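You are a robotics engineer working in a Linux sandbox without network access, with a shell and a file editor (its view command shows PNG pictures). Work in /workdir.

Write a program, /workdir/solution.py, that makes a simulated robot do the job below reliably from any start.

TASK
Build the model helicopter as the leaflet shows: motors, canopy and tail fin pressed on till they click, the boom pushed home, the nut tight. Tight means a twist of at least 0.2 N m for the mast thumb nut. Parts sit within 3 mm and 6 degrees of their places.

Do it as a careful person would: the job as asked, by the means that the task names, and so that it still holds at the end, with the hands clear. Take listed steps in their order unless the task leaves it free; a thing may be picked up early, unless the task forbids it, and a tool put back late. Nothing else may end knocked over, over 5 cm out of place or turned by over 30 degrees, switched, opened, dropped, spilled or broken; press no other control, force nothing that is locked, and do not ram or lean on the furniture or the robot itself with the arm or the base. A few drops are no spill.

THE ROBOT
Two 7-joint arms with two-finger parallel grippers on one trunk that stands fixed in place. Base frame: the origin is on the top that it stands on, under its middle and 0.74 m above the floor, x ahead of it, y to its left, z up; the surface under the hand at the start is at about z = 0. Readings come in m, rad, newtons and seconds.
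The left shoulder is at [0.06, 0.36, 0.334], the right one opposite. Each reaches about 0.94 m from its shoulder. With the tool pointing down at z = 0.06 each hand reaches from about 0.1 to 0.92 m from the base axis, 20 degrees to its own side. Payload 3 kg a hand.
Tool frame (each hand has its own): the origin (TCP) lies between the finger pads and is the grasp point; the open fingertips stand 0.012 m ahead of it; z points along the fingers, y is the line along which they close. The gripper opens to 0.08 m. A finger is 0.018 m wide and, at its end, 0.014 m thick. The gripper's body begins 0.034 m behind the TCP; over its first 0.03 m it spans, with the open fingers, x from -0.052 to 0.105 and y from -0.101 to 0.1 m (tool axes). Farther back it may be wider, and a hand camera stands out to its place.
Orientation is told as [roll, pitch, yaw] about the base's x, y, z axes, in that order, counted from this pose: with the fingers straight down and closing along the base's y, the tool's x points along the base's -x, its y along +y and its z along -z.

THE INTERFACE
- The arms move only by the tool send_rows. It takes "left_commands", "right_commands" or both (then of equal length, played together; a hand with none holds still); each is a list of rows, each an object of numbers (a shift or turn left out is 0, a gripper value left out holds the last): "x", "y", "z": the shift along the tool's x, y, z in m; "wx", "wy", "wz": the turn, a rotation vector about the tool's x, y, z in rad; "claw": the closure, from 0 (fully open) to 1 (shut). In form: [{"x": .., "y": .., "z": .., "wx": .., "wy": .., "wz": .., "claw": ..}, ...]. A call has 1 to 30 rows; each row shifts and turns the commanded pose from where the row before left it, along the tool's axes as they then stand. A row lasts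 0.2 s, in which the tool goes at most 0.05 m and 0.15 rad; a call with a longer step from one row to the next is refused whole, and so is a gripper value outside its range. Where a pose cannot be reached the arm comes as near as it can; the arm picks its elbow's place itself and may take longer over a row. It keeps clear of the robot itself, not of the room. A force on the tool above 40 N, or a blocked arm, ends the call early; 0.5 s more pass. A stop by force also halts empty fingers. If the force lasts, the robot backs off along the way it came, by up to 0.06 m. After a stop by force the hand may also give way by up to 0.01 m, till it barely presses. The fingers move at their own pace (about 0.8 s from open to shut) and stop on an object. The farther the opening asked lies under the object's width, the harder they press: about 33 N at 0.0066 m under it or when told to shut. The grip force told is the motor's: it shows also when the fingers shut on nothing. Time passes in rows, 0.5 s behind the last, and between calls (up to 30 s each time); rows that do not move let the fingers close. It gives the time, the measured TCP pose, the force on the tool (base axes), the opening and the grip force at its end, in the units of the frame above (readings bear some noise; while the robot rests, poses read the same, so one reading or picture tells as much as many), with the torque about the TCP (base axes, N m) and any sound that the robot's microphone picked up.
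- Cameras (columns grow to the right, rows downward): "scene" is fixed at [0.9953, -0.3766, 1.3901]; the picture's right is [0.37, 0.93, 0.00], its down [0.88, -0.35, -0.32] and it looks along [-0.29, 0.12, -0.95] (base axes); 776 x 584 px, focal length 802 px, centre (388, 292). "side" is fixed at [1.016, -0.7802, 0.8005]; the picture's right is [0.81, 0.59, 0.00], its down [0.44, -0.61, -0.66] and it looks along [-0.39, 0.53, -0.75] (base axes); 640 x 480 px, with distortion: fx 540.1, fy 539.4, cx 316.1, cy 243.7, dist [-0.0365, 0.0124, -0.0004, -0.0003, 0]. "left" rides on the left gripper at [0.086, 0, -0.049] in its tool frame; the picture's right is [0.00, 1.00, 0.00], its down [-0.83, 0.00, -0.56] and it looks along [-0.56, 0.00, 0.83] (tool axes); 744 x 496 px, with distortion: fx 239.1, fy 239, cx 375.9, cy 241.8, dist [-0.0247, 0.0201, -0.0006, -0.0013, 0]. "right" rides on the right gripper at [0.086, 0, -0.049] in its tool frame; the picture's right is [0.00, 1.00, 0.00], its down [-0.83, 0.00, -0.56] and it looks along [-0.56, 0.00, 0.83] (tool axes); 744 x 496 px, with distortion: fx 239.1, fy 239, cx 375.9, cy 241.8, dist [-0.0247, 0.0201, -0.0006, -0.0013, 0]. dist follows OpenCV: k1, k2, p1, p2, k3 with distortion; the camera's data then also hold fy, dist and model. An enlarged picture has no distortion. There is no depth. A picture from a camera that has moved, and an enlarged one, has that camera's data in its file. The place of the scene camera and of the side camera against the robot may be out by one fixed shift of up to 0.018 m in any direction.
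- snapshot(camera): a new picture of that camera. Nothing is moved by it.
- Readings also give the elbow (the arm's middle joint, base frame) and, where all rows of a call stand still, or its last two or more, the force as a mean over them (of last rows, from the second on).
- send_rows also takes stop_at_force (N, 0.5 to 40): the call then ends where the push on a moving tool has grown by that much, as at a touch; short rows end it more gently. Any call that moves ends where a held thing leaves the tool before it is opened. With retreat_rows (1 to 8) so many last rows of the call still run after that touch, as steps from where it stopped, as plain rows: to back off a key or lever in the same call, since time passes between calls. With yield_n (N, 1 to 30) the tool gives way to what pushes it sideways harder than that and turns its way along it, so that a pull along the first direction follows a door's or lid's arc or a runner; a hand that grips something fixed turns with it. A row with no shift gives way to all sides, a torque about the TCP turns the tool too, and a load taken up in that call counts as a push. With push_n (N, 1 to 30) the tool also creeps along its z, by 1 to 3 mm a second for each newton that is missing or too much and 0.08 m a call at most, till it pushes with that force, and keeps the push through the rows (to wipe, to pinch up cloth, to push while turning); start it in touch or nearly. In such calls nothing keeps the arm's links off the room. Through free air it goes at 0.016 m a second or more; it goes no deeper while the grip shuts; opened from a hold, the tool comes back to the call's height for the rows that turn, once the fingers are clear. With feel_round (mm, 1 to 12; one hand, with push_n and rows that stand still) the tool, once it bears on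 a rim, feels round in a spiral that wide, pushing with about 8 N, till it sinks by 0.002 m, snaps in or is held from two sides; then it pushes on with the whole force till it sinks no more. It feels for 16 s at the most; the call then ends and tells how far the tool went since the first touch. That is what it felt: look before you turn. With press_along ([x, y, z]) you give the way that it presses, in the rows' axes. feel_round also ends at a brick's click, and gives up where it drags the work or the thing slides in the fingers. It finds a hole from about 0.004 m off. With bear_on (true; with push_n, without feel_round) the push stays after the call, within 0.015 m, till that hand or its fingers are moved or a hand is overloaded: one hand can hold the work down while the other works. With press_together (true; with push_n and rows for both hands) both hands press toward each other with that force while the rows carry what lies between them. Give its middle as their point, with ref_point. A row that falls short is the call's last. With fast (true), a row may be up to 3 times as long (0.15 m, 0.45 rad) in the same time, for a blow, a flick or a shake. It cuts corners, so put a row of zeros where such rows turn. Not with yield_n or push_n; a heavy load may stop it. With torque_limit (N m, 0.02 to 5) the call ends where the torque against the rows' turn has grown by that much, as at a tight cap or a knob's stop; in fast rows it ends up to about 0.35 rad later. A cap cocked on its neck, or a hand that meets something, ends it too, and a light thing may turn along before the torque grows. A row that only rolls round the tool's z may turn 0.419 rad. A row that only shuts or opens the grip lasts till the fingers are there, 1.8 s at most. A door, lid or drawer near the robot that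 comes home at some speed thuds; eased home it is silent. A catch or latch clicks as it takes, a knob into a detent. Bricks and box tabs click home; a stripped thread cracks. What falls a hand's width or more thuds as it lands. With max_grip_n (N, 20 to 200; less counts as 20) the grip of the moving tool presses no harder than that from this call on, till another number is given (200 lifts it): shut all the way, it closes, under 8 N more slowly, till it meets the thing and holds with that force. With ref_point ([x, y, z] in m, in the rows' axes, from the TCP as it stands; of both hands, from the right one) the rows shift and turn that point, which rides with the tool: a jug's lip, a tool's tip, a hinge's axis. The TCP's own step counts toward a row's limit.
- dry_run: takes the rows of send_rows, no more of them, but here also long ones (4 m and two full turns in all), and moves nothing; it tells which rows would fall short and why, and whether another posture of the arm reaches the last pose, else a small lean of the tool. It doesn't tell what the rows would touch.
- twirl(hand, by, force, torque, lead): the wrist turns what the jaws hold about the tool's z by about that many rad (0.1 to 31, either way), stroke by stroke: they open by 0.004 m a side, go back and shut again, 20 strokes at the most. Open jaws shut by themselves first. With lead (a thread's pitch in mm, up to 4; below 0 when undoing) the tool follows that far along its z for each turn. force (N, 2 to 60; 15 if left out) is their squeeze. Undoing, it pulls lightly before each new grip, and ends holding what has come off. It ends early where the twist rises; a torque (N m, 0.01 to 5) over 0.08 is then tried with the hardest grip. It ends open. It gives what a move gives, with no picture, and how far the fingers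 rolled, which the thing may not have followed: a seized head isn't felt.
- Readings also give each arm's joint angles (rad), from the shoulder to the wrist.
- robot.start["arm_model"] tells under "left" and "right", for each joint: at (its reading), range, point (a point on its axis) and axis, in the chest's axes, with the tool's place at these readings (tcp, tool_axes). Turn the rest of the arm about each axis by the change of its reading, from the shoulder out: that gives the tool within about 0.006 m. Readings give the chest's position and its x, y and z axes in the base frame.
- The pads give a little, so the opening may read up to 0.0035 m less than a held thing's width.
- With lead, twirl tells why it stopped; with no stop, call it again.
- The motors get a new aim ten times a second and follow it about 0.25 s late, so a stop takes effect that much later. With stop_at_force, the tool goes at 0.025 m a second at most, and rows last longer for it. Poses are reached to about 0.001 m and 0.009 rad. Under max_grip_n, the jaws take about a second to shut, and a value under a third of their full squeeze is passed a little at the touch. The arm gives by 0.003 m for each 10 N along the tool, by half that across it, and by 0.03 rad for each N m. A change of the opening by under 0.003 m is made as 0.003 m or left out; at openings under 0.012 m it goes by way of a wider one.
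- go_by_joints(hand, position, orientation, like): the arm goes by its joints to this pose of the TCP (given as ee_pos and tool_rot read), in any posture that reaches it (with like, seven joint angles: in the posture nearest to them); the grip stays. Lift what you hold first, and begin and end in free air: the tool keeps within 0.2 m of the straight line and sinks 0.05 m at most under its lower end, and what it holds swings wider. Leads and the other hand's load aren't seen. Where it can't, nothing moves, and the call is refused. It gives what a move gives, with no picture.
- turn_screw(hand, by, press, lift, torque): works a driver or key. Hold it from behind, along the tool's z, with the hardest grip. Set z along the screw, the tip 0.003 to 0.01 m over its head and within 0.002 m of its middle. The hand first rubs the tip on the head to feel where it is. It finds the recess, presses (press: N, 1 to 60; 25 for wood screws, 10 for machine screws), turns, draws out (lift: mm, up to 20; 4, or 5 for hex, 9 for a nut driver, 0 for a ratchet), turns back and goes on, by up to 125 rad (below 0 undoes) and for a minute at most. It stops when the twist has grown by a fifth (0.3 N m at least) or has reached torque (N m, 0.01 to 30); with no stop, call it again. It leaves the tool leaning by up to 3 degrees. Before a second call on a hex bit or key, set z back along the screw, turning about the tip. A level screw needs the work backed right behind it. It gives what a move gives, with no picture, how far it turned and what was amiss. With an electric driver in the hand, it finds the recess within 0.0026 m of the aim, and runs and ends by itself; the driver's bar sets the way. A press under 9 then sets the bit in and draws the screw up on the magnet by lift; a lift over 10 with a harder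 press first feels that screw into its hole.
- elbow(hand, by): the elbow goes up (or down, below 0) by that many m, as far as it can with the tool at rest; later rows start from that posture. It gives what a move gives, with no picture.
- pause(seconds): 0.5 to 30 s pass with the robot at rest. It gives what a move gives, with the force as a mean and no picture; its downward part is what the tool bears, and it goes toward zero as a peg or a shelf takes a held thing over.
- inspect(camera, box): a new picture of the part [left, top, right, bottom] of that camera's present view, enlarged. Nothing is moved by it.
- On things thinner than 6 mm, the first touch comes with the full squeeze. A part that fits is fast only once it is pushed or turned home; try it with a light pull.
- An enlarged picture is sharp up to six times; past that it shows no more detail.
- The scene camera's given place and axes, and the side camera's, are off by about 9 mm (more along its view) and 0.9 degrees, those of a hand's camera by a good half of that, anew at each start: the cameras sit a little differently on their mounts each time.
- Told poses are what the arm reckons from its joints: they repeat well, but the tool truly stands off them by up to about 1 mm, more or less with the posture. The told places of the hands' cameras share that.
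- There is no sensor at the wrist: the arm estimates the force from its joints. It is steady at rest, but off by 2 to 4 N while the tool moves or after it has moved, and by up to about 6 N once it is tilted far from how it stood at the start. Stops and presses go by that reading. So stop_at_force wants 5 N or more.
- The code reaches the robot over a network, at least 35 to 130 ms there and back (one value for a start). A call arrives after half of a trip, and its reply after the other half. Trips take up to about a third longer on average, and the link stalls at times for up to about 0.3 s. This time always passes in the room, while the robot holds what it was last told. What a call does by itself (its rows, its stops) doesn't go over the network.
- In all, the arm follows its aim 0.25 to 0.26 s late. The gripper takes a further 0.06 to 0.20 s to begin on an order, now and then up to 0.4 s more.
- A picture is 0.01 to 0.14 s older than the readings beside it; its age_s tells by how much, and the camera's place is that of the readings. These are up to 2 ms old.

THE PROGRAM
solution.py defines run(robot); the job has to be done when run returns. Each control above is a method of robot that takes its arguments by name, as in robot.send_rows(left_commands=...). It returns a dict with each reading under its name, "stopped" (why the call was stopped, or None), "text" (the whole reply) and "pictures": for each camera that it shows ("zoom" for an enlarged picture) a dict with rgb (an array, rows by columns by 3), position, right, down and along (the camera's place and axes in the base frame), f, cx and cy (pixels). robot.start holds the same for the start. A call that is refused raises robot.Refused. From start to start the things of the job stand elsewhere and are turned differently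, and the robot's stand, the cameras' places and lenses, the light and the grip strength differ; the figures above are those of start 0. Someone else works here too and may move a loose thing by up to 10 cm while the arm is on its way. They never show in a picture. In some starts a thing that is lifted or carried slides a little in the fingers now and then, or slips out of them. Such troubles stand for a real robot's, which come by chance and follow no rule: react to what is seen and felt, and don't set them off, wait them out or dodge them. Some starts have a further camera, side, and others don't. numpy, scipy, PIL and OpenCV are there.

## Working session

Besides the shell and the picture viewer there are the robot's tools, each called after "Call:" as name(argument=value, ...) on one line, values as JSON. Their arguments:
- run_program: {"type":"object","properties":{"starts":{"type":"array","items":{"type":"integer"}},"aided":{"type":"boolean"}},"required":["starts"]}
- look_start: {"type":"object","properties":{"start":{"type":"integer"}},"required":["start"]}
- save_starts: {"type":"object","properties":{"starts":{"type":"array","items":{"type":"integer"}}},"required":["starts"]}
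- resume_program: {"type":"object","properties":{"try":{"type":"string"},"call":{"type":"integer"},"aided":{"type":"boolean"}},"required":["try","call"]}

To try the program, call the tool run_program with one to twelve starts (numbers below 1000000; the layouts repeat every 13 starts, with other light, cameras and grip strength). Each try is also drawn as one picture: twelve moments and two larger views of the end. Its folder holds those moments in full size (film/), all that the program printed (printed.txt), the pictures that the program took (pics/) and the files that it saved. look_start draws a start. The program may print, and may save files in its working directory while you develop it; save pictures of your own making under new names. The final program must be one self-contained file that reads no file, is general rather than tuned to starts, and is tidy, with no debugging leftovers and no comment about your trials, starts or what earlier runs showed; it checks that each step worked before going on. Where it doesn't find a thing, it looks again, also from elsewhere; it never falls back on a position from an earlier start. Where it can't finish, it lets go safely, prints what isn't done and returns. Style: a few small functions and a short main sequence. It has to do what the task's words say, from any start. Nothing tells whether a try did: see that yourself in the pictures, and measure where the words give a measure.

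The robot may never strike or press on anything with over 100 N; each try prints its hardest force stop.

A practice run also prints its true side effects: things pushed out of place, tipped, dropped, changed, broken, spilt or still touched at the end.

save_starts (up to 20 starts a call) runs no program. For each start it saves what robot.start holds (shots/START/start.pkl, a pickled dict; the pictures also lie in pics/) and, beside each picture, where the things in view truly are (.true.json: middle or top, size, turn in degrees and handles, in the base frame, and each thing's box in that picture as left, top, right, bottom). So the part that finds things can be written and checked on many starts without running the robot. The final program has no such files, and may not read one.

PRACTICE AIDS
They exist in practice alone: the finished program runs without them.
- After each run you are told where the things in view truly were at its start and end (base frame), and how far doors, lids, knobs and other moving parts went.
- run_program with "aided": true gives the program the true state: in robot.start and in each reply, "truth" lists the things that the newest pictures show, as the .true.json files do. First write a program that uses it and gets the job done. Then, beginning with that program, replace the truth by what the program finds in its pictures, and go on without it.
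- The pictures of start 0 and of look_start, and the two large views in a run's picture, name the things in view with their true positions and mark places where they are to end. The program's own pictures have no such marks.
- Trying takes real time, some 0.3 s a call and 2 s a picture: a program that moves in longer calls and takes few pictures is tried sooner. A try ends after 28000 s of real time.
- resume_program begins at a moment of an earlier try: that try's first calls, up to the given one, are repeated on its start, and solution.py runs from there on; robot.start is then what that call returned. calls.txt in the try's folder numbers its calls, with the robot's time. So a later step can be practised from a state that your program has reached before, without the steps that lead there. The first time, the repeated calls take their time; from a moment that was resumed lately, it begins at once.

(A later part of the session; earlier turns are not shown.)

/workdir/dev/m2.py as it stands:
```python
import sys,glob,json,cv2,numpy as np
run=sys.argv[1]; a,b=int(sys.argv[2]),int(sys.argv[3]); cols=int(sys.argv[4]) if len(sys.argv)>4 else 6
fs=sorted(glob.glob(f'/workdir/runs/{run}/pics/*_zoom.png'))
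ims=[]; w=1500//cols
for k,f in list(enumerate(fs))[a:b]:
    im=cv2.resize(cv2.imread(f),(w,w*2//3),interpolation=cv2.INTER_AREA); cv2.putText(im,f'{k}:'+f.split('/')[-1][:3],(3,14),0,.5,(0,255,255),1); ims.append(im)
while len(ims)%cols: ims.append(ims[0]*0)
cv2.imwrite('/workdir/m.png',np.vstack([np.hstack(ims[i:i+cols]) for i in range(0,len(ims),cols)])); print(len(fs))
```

```bash
cd /workdir; sed -n 700,1060p solution.py
```

```text
        if not (self.part or self.steadies) and norm(self.aim[:3, 3] - self.parking[:3, 3]) > 10:
            self.rise(300)
            self.move(self.parking)

    def open_to(self, width, **options):
        self.send([{'claw': float(np.clip(1 - width / 80, 0, 1))}], **options)

    def bear(self, way, force, stroke=8):
        """Creeps along a straight line till the tool pushes that hard, or till something clicks."""
        start, self.clicked = self.pose, False
        outward = unit((start[:3, 3] - self.shoulder) * (1, 1, 0))      # a downward push makes the arm give this way
        for _ in range(25):
            felt, gone = self.force - self.unloaded, (self.pose - start)[:3, 3]
            push, drift = -felt @ way, 0.08 * felt - gone
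            if abs(force - push) < 1.5 or self.clicked or abs(gone @ way) > stroke:
                break
            step = 0.3 * np.clip(force - push, -6, 6) * (way + 0.3 * way[2] * (push > 2) * outward)
            if self.follow(frame(step + drift - (drift @ way) * way) @ self.aim):
                break

    def relax(self):
        """Gives way till the tool no longer pushes on anything."""
        for _ in range(8):
            felt = self.force - self.unloaded
            if norm(felt) < 3:
                break
            self.follow(frame(felt * (0.2, 0.2, 0.3)) @ self.aim)
        self.aim = self.pose

    def feel_in(self, way, force):
        """Feels round for the hole that the load has missed, and pushes it in."""
        self.send([{}] * 10, push_n=force, press_along=(self.aim[:3, :3].T @ way).tolist(), feel_round=2.5)
        self.relax()

    def twist(self, torque):
        """Gives what lies between the fingers one stroke with the hardest grip; tells whether it withstood the torque."""
        start = self.aim
        self.open_to(0)
        stopped = self.send([{'wz': 0.04}] * 16, torque_limit=torque)
        self.aim = self.pose
        self.open_to(34)
        self.move(start)
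        return 'torque' in (stopped or '')

    def look(self, points, margin=8):
        """An enlarged picture of the points."""
        size, f = np.array(self.lens['rgb'].shape[1::-1]), self.lens['f']
        seen = apply(inv(self.pose @ self.mount @ self.correction), points)
        pixels = seen[:, :2] / seen[:, 2:].clip(20) * f + (self.lens['cx'], self.lens['cy'])
        low, high = pixels.min(0).clip(0, size), pixels.max(0).clip(0, size)
        half = size / 2 * np.clip(((high - low + 2 * margin * f / seen[:, 2].clip(20).min()) / size).max(), 1 / 6, 1)
        middle = np.clip((low + high) / 2, half, size - half)
        window = np.r_[middle - half, middle + half].round().astype(int).tolist()
        data = self.robot.inspect(camera=self.side, box=window)['pictures']['zoom']
        picture = Picture(data, camera_pose(data) @ self.correction)
        picture.tool = camera_pose(data) @ inv(self.mount)
        picture.blockers = [(PALM, picture.tool), (jaws(round(self.opening)), picture.tool)]
        return picture

    def calibrate(self):
        """Finds how the camera sits on its mount from pictures of the fingers, if need be against another ground."""
        self.rise(330)
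        for _ in range(2):
            views = []
            for width in (12, 44, 80):
                self.open_to(width)
                shape = Shape(fingers(self.opening))
                picture = self.look(apply(self.pose, shape.points), 16)
                picture.pose, picture.blockers = CAMERA, []
                views.append((picture, shape))
            pose, share = match(views, np.eye(4), (24, 24, 24, 0, 0, 0), (9, 9, 9, 1, 1, 1))
            if share > 0.4:
                self.correction = inv(self.mount) @ inv(pose) @ CAMERA
                return
            self.make_way()
        raise Trouble(f'the {self.side} camera does not show the fingers clearly')

    def overview(self, x, y):
        """A view from above of the table around a place."""
        self.other.make_way()
        self.rise(330)
        self.move(grip_pose((x, y, 330), 180, 15))
        self.send([{}])
        corners = [(x + dx, y + dy) for dx in (-250, 0) for dy in (-380, 0)]
        tiles = [self.look(box(a, a + 250, b, b + 380, MAT, MAT)[0], 5) for a, b in corners]
        return TopView(tiles, corners[0], (500, 760))


# ---------------------------------------------------------------- the bench

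class Bench:
    """What is known of the board and of the things on it."""

    def __init__(self, robot):
        self.arms = [Arm(robot, side) for side in ('left', 'right')]
        self.arms[1].other, self.arms[0].other = self.arms
        self.loose = {}             # poses in the base frame, the chassis among them
        self.fitted = {}            # poses in the chassis frame
        self.lost = {}              # where the parts were last that have fallen or are not found
        self.home = set()           # the parts that are pressed home or tight
        self.board = self.stands = None
        self.refused = robot.Refused

    def clock(self):
        return max(arm.reply['clock'] for arm in self.arms)

    def poses(self):
        return {**self.loose, **{name: self.loose['chassis'] @ seat for name, seat in self.fitted.items()}}

    def model(self, without=None):
        """The bodies of the helicopter as far as it is built."""
        return PARTS['chassis'].bodies + [apply(seat, body) for name, seat in self.fitted.items() if name != without
                                          for body in PARTS[name].bodies]

    def overviews(self, aside):
        """Views of the board, shifted along it by aside, with two more around each lost part."""
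        ys = [160, -380] + [np.clip(pose[1, 3], -400, 200) + dy for pose in self.lost.values() for dy in (-70, 70)]
        views = [self.nearest_arm((560, y + aside)).overview(560, y + aside) for y in sorted(ys, reverse=True)]
        if self.board is None:
            edges = [(view, BOARD) for view in views]
            board, share = match(edges, level(560, -110, MAT), (120, 300, 0, 0, 0, 120), (99, 99, 0.1, 0.01, 0.01, 9), 5)
            if share < 0.35:
                raise Trouble('the board is not in view')
            self.board = board
        for view in views:
            view.balance(apply(self.board, grid((150, 400, 0), 10)))
        return views

    def survey(self, aside):
        """Finds the helicopter and the loose parts from above."""
        views, places = self.overviews(aside), apply(self.board, grid((165, 420, 0), 3.5))
        parts = {**PARTS, 'chassis': Part(BLACK, 360, PARTS['chassis'].painted, self.model()[1:])}
        if self.fitted:
            edges = [(view, parts['chassis']) for view in views]
            self.loose['chassis'], _ = search(edges, self.loose['chassis'], (110, 110, 0, 0, 0, 50), 5)
        for name in [name for name in parts if name not in self.fitted and name not in self.lost]:
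            pose, merit = find(views, parts[name], places, self.loose.get(name))
            if merit > 0.3:
                self.loose[name] = pose
            elif name not in self.loose:
                raise Trouble(f'the {name} is not to be seen')
            for view in views:
                view.claim(parts[name], self.loose[name])
        for name in list(self.lost):
            self.seek(name, views)
        if self.stands is None:
            self.stands = np.concatenate([apply(self.loose[name], part.stand) for name, part in PARTS.items()])

    def seek(self, name, views):
        """Finds a lost part, however it lies."""
        part = PARTS[name]
        pose, merit = find_fallen(views, part, self.board, self.lost[name])
        if merit < 0.25:
            raise Trouble(f'the {name} is not to be seen')
        edges = [(view, part) for view in views]
        pose, share = refine(edges, pose, pose, (2, 2, 2, 4, 4, 4))
        if not part.period:
            pose = pose @ level(yaw=np.degrees(np.arctan2(pose[2, 1], pose[2, 0])))
        flat = at_rest(part, pose)
        up = np.abs(flat[2, :3])
        flat, flat_share = refine(edges, flat, flat, (*(3 - 2.98 * up), *(0.01 + 4 * up)))
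        self.loose[name] = at_rest(part, flat) if flat_share > 0.85 * share else pose
        del self.lost[name]

    def obstacles(self, without=None):
        """Points on the things and under them, and on a slope behind the board that stands for the leaflet."""
        slope = [(-170 - 0.5 * (z + MAT), y, z) for y in range(-540, 541, 12) for z in range(0, 270, 12)]
        things = np.concatenate([apply(pose, PARTS[name].points[::3])
                                 for name, pose in self.poses().items() if name != without])
        under = [things[::4] * (1, 1, share) for share in (0.3, 0.55, 0.8)]
        return np.concatenate([apply(self.board, slope), self.stands, things, *under])

    def room(self, shapes, pose, obstacles):
        """The gap that (shape, offset) pairs leave to the obstacles and the mat, up to 30."""
        gaps = [30]
        for shape, offset in shapes:
            corners = np.concatenate([body.reshape(-1, 3) for body in shape.bodies])
            near = apply(inv(pose @ offset), obstacles)
            near = near[((near > corners.min(0) - 30) & (near < corners.max(0) + 30)).all(1)]
            gaps += [shape.distance(near) if len(near) else 30, apply(pose @ offset, corners)[:, 2].min() - MAT]
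        return min(gaps)

    def awkwardness(self, arm, pose, opening, obstacles):
        """Grows as the hand nears other things, the end of the arm's reach or the end of the wrist's roll."""
        if opening > 80 or abs(arm.heading(pose) - arm.least_heading - 180) > 165:
            return np.inf
        body, tips = (self.room(shapes, pose, obstacles) for shapes in (arm.bulk(pose), [(jaws(round(opening)), np.eye(4))]))
        if body < 1.5 or tips < 0.3:
            return np.inf
        wrist = apply(pose, (0, 0, -207)) - arm.shoulder
        bearing = np.degrees(np.arctan2(wrist[1], wrist[0]))
        roll, inward = arm.heading(pose) - bearing - 160, -np.sign(arm.shoulder[1]) * bearing
        return (np.exp(-body / 8) * 4 + np.exp(-tips / 3) + np.exp((norm(wrist) - 700) / 40) + (roll / 140) ** 4
                + np.exp((inward - 42) / 5))

    def grips(self, step, arms, pose):
        """The arms, and the poses of their tools against a part, raised where the fingers would touch the mat."""
        for arm, lean, heading in itertools.product(arms, step.leans, step.headings):
            tool = pose @ frame(step.hold, step.tip) @ grip_pose((0, 0, 0), heading, lean)
            if tool[2, 2] < -0.5:
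                yield arm, inv(pose) @ level(z=max(0, MAT + 0.7 + np.abs(tool[2, :3]) @ (9, 25, 12) - tool[2, 3])) @ tool

    def best_grip(self, choices, arms, opening=None):
        """The least awkward arm and grip for a part where it is, by the first of the steps that allows one."""
        name = choices[0].name
        pose, obstacles = self.poses()[name], self.obstacles(name)
        for step in choices:
            options = [(self.awkwardness(arm, pose @ grip, width_of(name, grip) + SPARE if opening is None else opening,
                                         obstacles), arm, grip) for arm, grip in self.grips(step, arms, pose)]
            for arm, grip in ranked(options)[:20]:
                if arm.reaches(level(z=100) @ pose @ grip, pose @ grip):
                    return arm, grip
        raise Trouble(f'no hand can get at the {name}')

    def deliveries(self, step, start):
        """The ways to hold a part, taken as it lies at start, at its seat: (awkwardness, arm, grip, seat, width)."""
        base, obstacles, options = level(z=drop_of(step)) @ self.loose['chassis'], self.obstacles(step.name), []
        period = PARTS[step.name].period or 45
        if has_fallen(start):
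            step = step.lying(start, 5)._replace(leans=(-34, -28, -22), headings=(0,))
            base, period = level(z=5) @ base, 15 if step.name == 'fin' else period
        for arm, grip in self.grips(step, self.workers(step), start):
            width = width_of(step.name, grip)
            seats = [step.seat @ level(yaw=turn) for turn in range(0, 360, period)]
            costs = [self.awkwardness(arm, base @ seat @ grip, width + SPARE, obstacles) for seat in seats]
            options.append((min(costs), arm, grip, seats[np.argmin(costs)], width))
        return [option for option in options if option[0] < np.inf]

    def transfers(self, start, deliveries, obstacles):
        """The deliveries of a part that stands at start, with the awkwardness of taking it added."""
        return [(cost + self.awkwardness(arm, start @ grip, width + SPARE, obstacles), arm, grip, seat)
                for cost, arm, grip, seat, width in deliveries]

    def plan(self, step):
        """The arm, grip and seat that take a part to its place least awkwardly, or None."""
        start, base, up = self.loose[step.name], level(z=drop_of(step)) @ self.loose['chassis'], level(z=120)
        options = self.transfers(start, self.deliveries(step, start), self.obstacles(step.name))
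        for arm, grip, seat in ranked(options)[:20]:
            if arm.reaches(up @ start @ grip, start @ grip, up @ start @ grip, up @ base @ seat @ grip, base @ seat @ grip):
                return arm, grip, seat

    def nearest_arm(self, place):
        return min(self.arms, key=lambda arm: norm(arm.shoulder[:2] - place))

    def workers(self, step):
        """The arms that may do a step: if one has to steady the model, the other."""
        if not step.steady:
            return self.arms
        leftward = (self.loose['chassis'] @ step.seat)[1, 3] > self.poses()[step.steady.name][1, 3]
        return self.arms[:1] if leftward else self.arms[1:]

    def free_spot(self, arm, step):
        """A pose on the bare mat at which the hand can leave its load and take it up again well."""
        part, obstacles = PARTS[arm.part], self.obstacles()
        rest = at_rest(part, arm.source)
        rest[:3, 3] = 0, 0, rest[2, 3] - MAT
        taken = cKDTree(np.r_[obstacles, apply(self.board, BOARD.points)][:, :2])
        poses = [self.board @ level(*place, yaw) @ rest for place in grid((120, 360, 0), 30) for yaw in range(0, 360, 45)]
        crowding = [np.exp(-taken.query(apply(pose, part.points[::25])[:, :2])[0].min() / 15)
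                    + norm(pose[:3, 3] - arm.aim[:3, 3]) / 2000 for pose in poses]
        deliveries, options = self.deliveries(step, poses[0]), []
        for k in np.argsort(crowding)[:100]:
            now = self.awkwardness(arm, level(z=2) @ poses[k] @ inv(arm.held), arm.opening + SPARE, obstacles)
            again = self.transfers(poses[k], deliveries[::len(deliveries) // 12 + 1], obstacles) if now < np.inf else []
            options.append((3 * crowding[k] + min(now, 100) + min([50] + [option[0] for option in again]), poses[k]))
        for pose, in ranked(options)[:10]:
            if arm.reaches(level(z=60) @ pose @ inv(arm.held), pose @ inv(arm.held)):
                return pose
        raise Trouble(f'there is no place to put the {arm.part} down')

    def viewpoint(self, arm, hover, entry, way):
        """A pose near the hover from which the camera sees the entry clearly and about along the way in."""
        probes, obstacles, options = entry + grid((10, 10, 10), 5), self.obstacles(), []
        for offset in itertools.product((-75, -50, -25, 0), (-25, 0, 25), (10, 40, 70)):
            pose = frame(apply(level(yaw=heading_of(hover)), offset)) @ hover
            seen = apply(inv(pose @ CAMERA), probes)
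            shown = (np.abs(seen[:, :2]) < seen[:, 2:] * (1.3, 0.85)).all(1)
            for shape, at in [(PALM, np.eye(4)), *arm.shapes()]:
                shown &= ~shape.hides(apply(inv(pose @ at), probes), (inv(at) @ CAMERA)[:3, 3])
            slant = np.arccos(unit(entry - (pose @ CAMERA)[:3, 3]) @ way)
            tight = max(0, 10 - self.room(arm.bulk(pose) + arm.shapes(), pose, obstacles))
            options.append((tight - shown.mean() + 0.4 * slant + norm(offset) / 500, pose))
        return min(options, key=lambda option: option[0])[1]

    def clear_above(self, arm, pose, obstacles, needed=16):
        """The pose, raised till the hand and its load have the needed room."""
        while pose[2, 3] < 290 and self.room(arm.bulk(pose) + arm.shapes(), pose, obstacles) < needed:
            pose = level(z=12) @ pose
        return pose

    def travel(self, arm, goal):
        """Moves to a pose over the things on the way, with the other arm parked; a load goes gently and low."""
        arm.other.make_way()
        obstacles, ends = self.obstacles(), (arm.aim[2, 3], goal[2, 3])
        tight = self.room(arm.bulk(goal) + arm.shapes(), goal, obstacles) - 2
        poses = arm.path([level(z=ends[0] - ends[1]) @ goal], 20 if arm.part else 36)
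        lifts = np.linspace(*[min(ends)] * 2 if arm.part else ends, len(poses)) - ends[0]
        heights = maximum_filter1d([
            self.clear_above(arm, level(z=lift) @ pose, obstacles, min(16, tight + norm((pose - goal)[:2, 3]) / 4))[2, 3]
            for pose, lift in zip(poses, lifts)], 3)
        heights = np.minimum(np.maximum.accumulate(heights), np.maximum.accumulate(heights[::-1])[::-1])
        arm.move(*(level(z=height - ends[0]) @ pose for pose, height in zip(poses, heights)), goal)


def ranked(options):
    """The feasible ones of (cost, *choice) options, without their costs and the cheapest first."""
    return [option[1:] for option in sorted(options, key=lambda option: option[0]) if option[0] < np.inf]


def drop_of(step):
    """How far above its seat a part has to be let go for the mast to stay clear of the hand."""
    return max(0, step.depth - step.hold[2] - 90)


# ---------------------------------------------------------------- looking closely

def measure(arm, what, bodies, pose, pivot, reach, spans, doubt, blockers=()):
    """Looks at the bodies within reach of a pivot and corrects their pose; spans and doubt are in the pivot's axes."""
    shape = Shape([apply(inv(pivot) @ pose, body) for body in bodies], max(0.5, min(reach / 50, 2)), reach)
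    picture = arm.look(apply(pivot, shape.points), max(spans[:3]) + 2)
    picture.blockers += blockers
    found, share = match([(picture, shape)], pivot, spans, doubt)
    if share < 0.25:
        raise Trouble(f'the {what} is not where it was')
    return found @ inv(pivot) @ pose, picture


def locate_part(bench, arm, name, point, turn=10):
    """Corrects the pose of a loose part by a look around a point; turn is how far its rim may have gone round."""
    part, pose = PARTS[name], bench.loose[name]
    turn *= bool(part.period or pose[2, 2] < 0.98)
    height, tilt = (0.3, 0.02) if (part.stances @ pose[2, :3]).max() > 0.99999 else (1.5, 3)
    bench.loose[name], _ = measure(arm, name, part.bodies, pose, frame(point), 70, (10, 10, 0, 0, 0, turn),
                                   (5, 5, height, tilt, tilt, turn + 0.02))


def glance(bench, name):
    """Finds from nearby which way a small part is turned."""
    part, (x, y, z) = PARTS[name], bench.loose[name][:3, 3]
    arm = bench.nearest_arm((x, y))
    bench.travel(arm, bench.clear_above(arm, grip_pose((x - 30, y, 130), 180, 0), bench.obstacles()))
    locate_part(bench, arm, name, (x, y, z), max(10, np.radians(part.period / 2) * part.radius))


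def locate_model(bench, arm, point, reach, without=None):
    """Corrects the pose of the helicopter by a look around a point: widely, or closely after that."""
    spans, doubt = ((12, 12, 0, 0, 0, 8), (5, 5, 0.5, 0.02, 0.02, 3)) if reach > 50 else (
        (2, 2, 0, 0, 0, 0), (1, 1, 0.02, 0.02, 0.02, 0.02))
    blockers = [(PARTS[arm.part], arm.pose @ arm.held)] if arm.part else []
    blockers += [(PARTS[without], bench.poses()[without])] if without else []
    bench.loose['chassis'], _ = measure(arm, 'helicopter', bench.model(without), bench.loose['chassis'], frame(point),
                                        reach, spans, doubt, blockers)


def locate_load(arm, slid=12):
    """Corrects the pose of the carried part against the tool, as it may have slid or turned between the pads."""
    part, pads = PARTS[arm.part], level(*arm.pose[:3, 3], heading_of(arm.pose))
    cocked = 8 * bool(part.period and has_fallen(arm.source))
    turn = np.radians(30 if cocked else 15) * min(part.radius, 110) * bool(part.period)
    pose, picture = measure(arm, arm.part, part.bodies, arm.pose @ arm.taken, pads, 110 if part.period else 30,
                            (12, 0, slid, cocked, 6 if part.period else 2, turn),
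```

```bash
cd /workdir; sed -n 1060,1368p solution.py
```

```text
                            (12, 0, slid, cocked, 6 if part.period else 2, turn),
                            (2, 0.2 + cocked / 4, slid / 8, 0.1 + cocked, 2, 10 if turn else 0.02))
    arm.held = inv(picture.tool) @ pose


def seen_in_place(bench, step, aside):
    """Tells by a look from above whether a part is at its seat, and notes how far short of it and how far askew."""
    part, along = PARTS[step.name], np.abs(step.way)
    x, y, _ = apply(bench.loose['chassis'] @ step.seat, part.points.mean(0))
    arm = bench.nearest_arm((x, y))
    bench.travel(arm, grip_pose((x - 35, y + aside, 250), 180, 0))
    locate_model(bench, arm, apply(bench.loose['chassis'], (*step.seat[:2, 3], 40)), 130, step.name)
    seat, model = bench.loose['chassis'] @ step.seat, (Shape(bench.model(step.name), 20), bench.loose['chassis'])
    with contextlib.suppress(Trouble):
        spans = (*(2 + max(8, step.slack) * along), 0, 0, max(14 * bool(part.period), part.radius / 4 * step.spins))
        doubt = (*(0.4 + 3 * along), 0.5, 0.5, 5 if part.period else 0.02)
        miss = inv(seat) @ measure(arm, step.name, part.bodies, seat, seat, 200, spans, doubt, [model])[0]
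        short, askew = -miss[:3, 3] @ step.way, turn_of(miss) * (0, 0, step.spins)
        if step.name == 'boom' and short > 1.5:
            bench.home.discard(step.name)
        if norm(miss[:3, 3] * (1 - along)) < 2.5 and abs(short) < max(5, step.slack) and norm(turn_of(miss) - askew) < 5:
            bench.fitted[step.name] = step.seat @ frame(short * along * (not is_done(bench, step)), askew)
            return True
    return False


def is_done(bench, step):
    """Whether a part that is on the helicopter needs no more pressing or tightening."""
    return step.name in bench.home or not (step.press or step.name == 'nut')


def check(bench, step):
    """Makes sure that a part sits in its place, with a second look from elsewhere if the first leaves a doubt."""
    if not any(seen_in_place(bench, step, aside) for aside in (0, 45)):
        if step.name not in bench.home:
            bench.lost[step.name] = bench.loose['chassis'] @ bench.fitted.pop(step.name)
        raise Trouble(f'the {step.name} does not sit right')
    if not is_done(bench, step):
        raise Trouble(f'the {step.name} is not fast')


# ---------------------------------------------------------------- handling

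def approach(bench, arm, name, grip, opening):
    """Brings the hand to a pose against a part, corrected by a close look."""
    bench.travel(arm, level(z=45) @ bench.poses()[name] @ grip)
    arm.open_to(opening)
    point = (bench.poses()[name] @ grip)[:3, 3]
    if name in bench.loose:
        locate_part(bench, arm, name, point)
    else:
        locate_model(bench, arm, point, 100)
    goal = bench.poses()[name] @ grip
    arm.move(level(z=40) @ goal)
    arm.move(level(z=2) @ goal, step=5, stop_at_force=10)
    arm.settle(goal)


def grasp(bench, arm, name, grip):
    width = width_of(name, grip)
    approach(bench, arm, name, grip, width + SPARE)
    arm.open_to(0)
    if not max(1, width - 4) < arm.opening < width + 2.5:
        raise Trouble(f'the fingers missed the {name}')


def take(bench, arm, name, grip):
    grasp(bench, arm, name, grip)
    arm.part, arm.width, arm.source = name, arm.opening, bench.loose.pop(name)
    arm.taken = arm.held = inv(grip)
    arm.move(level(z=30) @ arm.aim, step=10)


def release(arm):
    arm.part = None
    arm.open_to(arm.opening + SPARE)
    arm.move(level(z=30) @ arm.aim, step=10)


def put_down(bench, arm, step):
    """Leaves the carried part on a free spot of the mat."""
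    spot = bench.free_spot(arm, step)
    bench.travel(arm, level(z=40) @ spot @ inv(arm.held))
    arm.follow(level(z=-2) @ spot @ inv(arm.held), step=2.5, stop_at_force=7)
    bench.loose[arm.part] = spot
    release(arm)


def steady(bench, step):
    """Has the other hand keep the helicopter still: held down by its canopy, or with its fin loosely between the pads."""
    for arm in set(bench.arms) - set(bench.workers(step)):
        if not arm.steadies:
            grasp(bench, arm, step.steady.name, bench.best_grip([step.steady], [arm])[1])
            arm.steadies = step.steady
        if step.steady is NOSE:
            arm.send([{}])
            arm.bear(DOWN, 24)
        else:
            arm.open_to(17)


def let_go(bench):
    """Frees the hand that steadies the helicopter."""
    for arm in bench.arms:
        if arm.steadies:
            arm.send([{}])
            arm.relax()
            arm.steadies = None
            release(arm)
            arm.make_way()


def slide_on(bench, arm, step, way, seated):
    """Slides the carried part from just before its entry toward its seat; tells how far short it has stopped."""
    def gap():
        return (seated[:3, 3] - arm.pose[:3, 3]) @ way - drop_of(step)

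    for goal, pace in ((max(step.depth - 7 - drop_of(step), 0), 1.2), (0, 4)):
        if gap() > goal + 1 and arm.follow(frame(-way * (goal + drop_of(step))) @ seated, step=pace, stop_at_force=9):
            break
    if gap() > min(step.slack, 4.5) and step.seat[:2, 3].any():
        steady(bench, step)
        arm.feel_in(way, 24 if step.name == 'boom' else 11)
    return gap()


def insert(bench, arm, step, seat):
    """Puts the carried part on the helicopter and lets go; where it is blocked, tries again a little aside."""
    way = bench.loose['chassis'][:3, :3] @ step.way

    def tool_at(gap):
        return frame(-way * gap) @ bench.loose['chassis'] @ seat @ inv(arm.held)

    entry = (bench.loose['chassis'] @ seat)[:3, 3] - way * step.depth
    bench.travel(arm, bench.viewpoint(arm, tool_at(step.depth + 12), entry, way))
    steady(bench, step)
    locate_model(bench, arm, entry * (1, 1, 0) + (0, 0, 50), 130)
    locate_model(bench, arm, (bench.loose['chassis'] @ seat)[:3, 3] - way * step.depth, 30)
    bench.travel(arm, tool_at(step.depth + 12))
    for k in range(7):
        locate_load(arm)
        aside = frame(Rotation.from_rotvec(way * k * 2.4).apply(unit(np.cross(way, (1, 1, 1)))) * 0.65 * k ** 0.5)
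        arm.settle(aside @ tool_at(step.depth + 3), arm.held[:3, 3])
        gap = slide_on(bench, arm, step, way, aside @ tool_at(0))
        if gap < step.slack:
            bench.fitted[step.name] = step.seat @ frame(np.abs(step.way) * max(0, gap))
            return release(arm)
        arm.move(frame(-way * (step.depth + 12 - drop_of(step) - gap)) @ arm.aim, step=10)
    raise Trouble(f'the {step.name} does not go on')


def shift(bench, step):
    """Takes a part from above, however it lies, to a place where it can be held as needed."""
    pose = bench.loose[step.name]
    holds = [step.lying(pose, lower) for lower in (9, -8)] if has_fallen(pose) else [step]
    choices = [hold._replace(leans=(0, 20, 40), headings=headings) for hold in holds for headings in (SQUARE, ANY)]
    arm, grip = bench.best_grip(choices, bench.arms)
    take(bench, arm, step.name, grip)
    put_down(bench, arm, step)


def put_on(bench, step):
    """Takes a loose part to its seat, or else to a place from which it can be taken there."""
    part, upright = PARTS[step.name], bench.loose[step.name][2, 2]
    if upright < -0.7:
        raise Trouble(f'the {step.name} lies upside down')
    if part.radius < 55 and (part.period or upright < 0.98):
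        glance(bench, step.name)
    plan = bench.plan(step)
    if not plan:
        return shift(bench, step)
    arm, grip, seat = plan
    take(bench, arm, step.name, grip)
    arm.clicked = False
    insert(bench, arm, step, seat)
    if step.clicks and arm.clicked:
        bench.home.add(step.name)
    elif step.name == 'fin' and has_fallen(arm.source):      # it stands on its peg now, but not yet the right way round
        bench.loose[step.name] = bench.loose['chassis'] @ seat
        del bench.fitted[step.name]
        let_go(bench)


def press(bench, step):
    """Presses a part home with the fingertips; shut on the fin's blade, they also set it straight."""
    place, opening, force = step.press
    steady(bench, step)
    arm, grip = bench.best_grip([step._replace(hold=place, leans=step.leans[:1] if step.steady else (35,))],
                                bench.workers(step), opening)
    approach(bench, arm, step.name, grip, opening)
    start = arm.aim
    if step.name == 'fin':
        arm.open_to(0)
    arm.bear(bench.loose['chassis'][:3, :3] @ step.way, force, 5 + step.slack + 14 * bool(step.steady))
    if arm.clicked or not step.clicks:
        bench.home.add(step.name)
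    if step.name == 'fin':
        arm.relax()
        arm.open_to(opening + 5)
    arm.move(start, level(z=40) @ start, step=10)


def tighten(bench, step):
    """Runs the nut down, then twists it with the hardest grip till the wrist feels that it is tight."""
    arm, grip = bench.best_grip([step._replace(headings=SQUARE)], bench.workers(step))
    steady(bench, step)
    stiff = False
    for turns in range(0, 16, 2):
        approach(bench, arm, step.name, grip, 36)
        if (stiff or turns > 9) and sum(arm.twist(0.28) for _ in range(3)) > 1:
            bench.home.add(step.name)
            break
        arm.reply = arm.robot.twirl(hand=arm.side, by=4 * np.pi, lead=1.0, torque=0.2)
        stiff, arm.aim = 'rose' in arm.reply['text'], arm.pose
        bench.fitted[step.name][2, 3] = max(step.seat[2, 3], bench.fitted[step.name][2, 3] - 2)
    arm.move(level(z=30) @ arm.aim, step=10)


def square_up(bench, step):
    """Turns a part that was seen askew on the mast, lifted just clear of the one below, till it is seen square."""
    for allowed in (2.5, 3.5, 4.5):
        if abs(yaw_of(inv(step.seat) @ bench.fitted[step.name])) < allowed:
            return
        arm, grip = bench.best_grip([step], bench.arms)
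        grasp(bench, arm, step.name, grip)
        bench.fitted[step.name] = step.seat
        arm.move(level(z=1.5) @ arm.aim, level(z=1.5) @ bench.poses()[step.name] @ grip)
        release(arm)
        if not seen_in_place(bench, step, 0):
            break
    raise Trouble(f'the {step.name} does not sit square')


# ---------------------------------------------------------------- the job

def fit(bench, step):
    if step.covers and step.name not in bench.fitted and seen_in_place(bench, step.covers, 0):
        square_up(bench, step.covers)
    for _ in range(3):
        if step.name not in bench.fitted:
            put_on(bench, step)
    if step.name not in bench.fitted:
        raise Trouble(f'no grip gets the {step.name} to its place')
    if not is_done(bench, step):
        (press if step.press else tighten)(bench, step)
    let_go(bench)
    check(bench, step)
    square_up(bench, step)


def free_hands(bench, step):
    """Gets both hands empty and out of the way."""
    let_go(bench)
    for arm in bench.arms:
        name, arm.part = arm.part, None
        if name:
            arm.open_to(0)
            if arm.opening > 1:
                arm.part, arm.width = name, arm.opening
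                arm.rise(arm.aim[2, 3] + 40)
                with contextlib.suppress(Trouble):
                    locate_load(arm, 40)
                put_down(bench, arm, step)
            bench.lost[name] = bench.loose.pop(name, arm.pose @ arm.held)
        if arm.aim[2, 3] < 240:
            arm.open_to(arm.opening + SPARE)
        arm.rise(300)


def persist(bench, step):
    """Does a step; after a failure, looks over the board again, each time from elsewhere, and tries anew."""
    deadline = bench.clock() + 600
    for attempt, aside in enumerate((0, 0, 50, -50, 25, -25, 0, 50)):
        try:
            if attempt:
                free_hands(bench, step)
            if attempt > 1 and step.name in bench.loose:
                bench.lost[step.name] = bench.loose.pop(step.name)
            if attempt or bench.stands is None:
                bench.survey(aside)
            return fit(bench, step)
        except (Trouble, bench.refused) as trouble:
            reason = trouble
        if bench.clock() > deadline:
            break
    raise Trouble(reason)


def withdraw(bench, step):
    """Empties and parks both hands."""
    for _ in range(3):
        with contextlib.suppress(Trouble, bench.refused):
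            free_hands(bench, step)
            for arm in bench.arms:
                arm.make_way()
            return


def run(robot):
    bench, left = Bench(robot), list(STEPS)
    try:
        for arm in bench.arms:
            arm.calibrate()
        while left:
            persist(bench, left[0])
            left.pop(0)
    except (Trouble, robot.Refused) as trouble:
        print(f'Not done: {", ".join(step.name for step in left)}; {trouble}.')
    withdraw(bench, left[0] if left else None)
```

```bash
cd /workdir; cat runs/033_start800/pics/003_zoom.json; echo; ls dev; ls runs/033_start800/pics | grep zoom.png | tr '\n' ' '
```

```text
{"position": [0.5418, 0.0122, 0.379], "right": [0.0005, 1.0, 0.001], "down": [0.8254, -0.001, 0.5646], "along": [0.5646, 0.0005, -0.8254], "f": 379.3, "cx": 369.6, "cy": 92.7, "age_s": 0.095}
c1.py
c2.py
c3.py
c4.py
c5.py
c6.py
c7.py
c8.py
c9.py
core.py
d1.py
d2.py
d3.py
dbg.py
e1.py
e2.py
e3.py
e4.py
e5.py
ed.py
geo.py
l.sh
lib.py
m2.py
m3.py
mk.sh
mont.py
p_ch.pkl
p_ch2.pkl
p_f.pkl
r0.py
s1.py
s10.py
s11.py
s12.py
s13.py
s14.py
s2.py
s3.py
s4.py
s5.py
s6.py
s7.py
s8.py
s9.py
show.py
t1.py
t2.py
t3.py
t4.py
t5.py
v.py
w1.py
x0.py
x1.py
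x10.py
x11.py
x12.py
x2.py
x3.py
x4.py
x5.py
x6.py
x7.py
x8.py
x9.py
y1.py
y2.py
y3.py
y4.py
z1.py
z2.py
003_zoom.png 005_zoom.png 007_zoom.png 011_zoom.png 013_zoom.png 015_zoom.png 020_zoom.png 021_zoom.png 022_zoom.png 023_zoom.png 028_zoom.png 029_zoom.png 030_zoom.png 031_zoom.png 036_zoom.png 045_zoom.png 046_zoom.png 048_zoom.png 061_zoom.png 079_zoom.png 080_zoom.png 085_zoom.png 097_zoom.png 098_zoom.png 100_zoom.png 115_zoom.png 127_zoom.png 128_zoom.png 131_zoom.png 135_zoom.png 152_zoom.png 156_zoom.png 164_zoom.png 165_zoom.png 167_zoom.png 182_zoom.png 203_zoom.png 204_zoom.png 205_zoom.png 206_zoom.png 210_zoom.png 211_zoom.png 212_zoom.png 213_zoom.png 216_zoom.png 217_zoom.png 221_zoom.png 229_zoom.png 230_zoom.png 232_zoom.png 243_zoom.png 257_zoom.png 258_zoom.png 262_zoom.png 270_zoom.png 271_zoom.png 273_zoom.png 283_zoom.png 284_zoom.png 289_zoom.png 296_zoom.png 297_zoom.png 299_zoom.png 308_zoom.png 309_zoom.png 311_zoom.png 316_zoom.png 327_zoom.png 328_zoom.png 331_zoom.png 338_zoom.png 339_zoom.png 346_zoom.png 360_zoom.png 371_zoom.png 372_zoom.png 374_zoom.png 402_zoom.png 437_zoom.png 438_zoom.png 444_zoom.png 448_zoom.png 458_zoom.png 474_zoom.png 475_zoom.png 477_zoom.png 489_zoom.png 524_zoom.png 525_zoom.png 527_zoom.png 528_zoom.png 532_zoom.png 539_zoom.png 540_zoom.png 542_zoom.png 550_zoom.png 551_zoom.png 555_zoom.png 563_zoom.png 564_zoom.png 566_zoom.png 578_zoom.png 579_zoom.png 583_zoom.png 594_zoom.png 595_zoom.png 597_zoom.png 605_zoom.png 606_zoom.png 610_zoom.png 617_zoom.png 618_zoom.png 620_zoom.png 628_zoom.png 629_zoom.png 633_zoom.png 643_zoom.png 649_zoom.png 650_zoom.png 652_zoom.png 663_zoom.png 674_zoom.png 682_zoom.png 690_zoom.png 713_zoom.png 714_zoom.png 
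```

```bash
cd /workdir; for s in 800 803 805 808; do python3 dev/m2.py 033_start$s 6 200 12; cp m.png m_$s.png; done; python3 -c "
from PIL import Image
for s in (800,803,805,808): print(Image.open(f'/workdir/m_{s}.png').size)"
```

```text
126
127
137
157
(1500, 830)
(1500, 913)
(1500, 913)
(1500, 1079)
```

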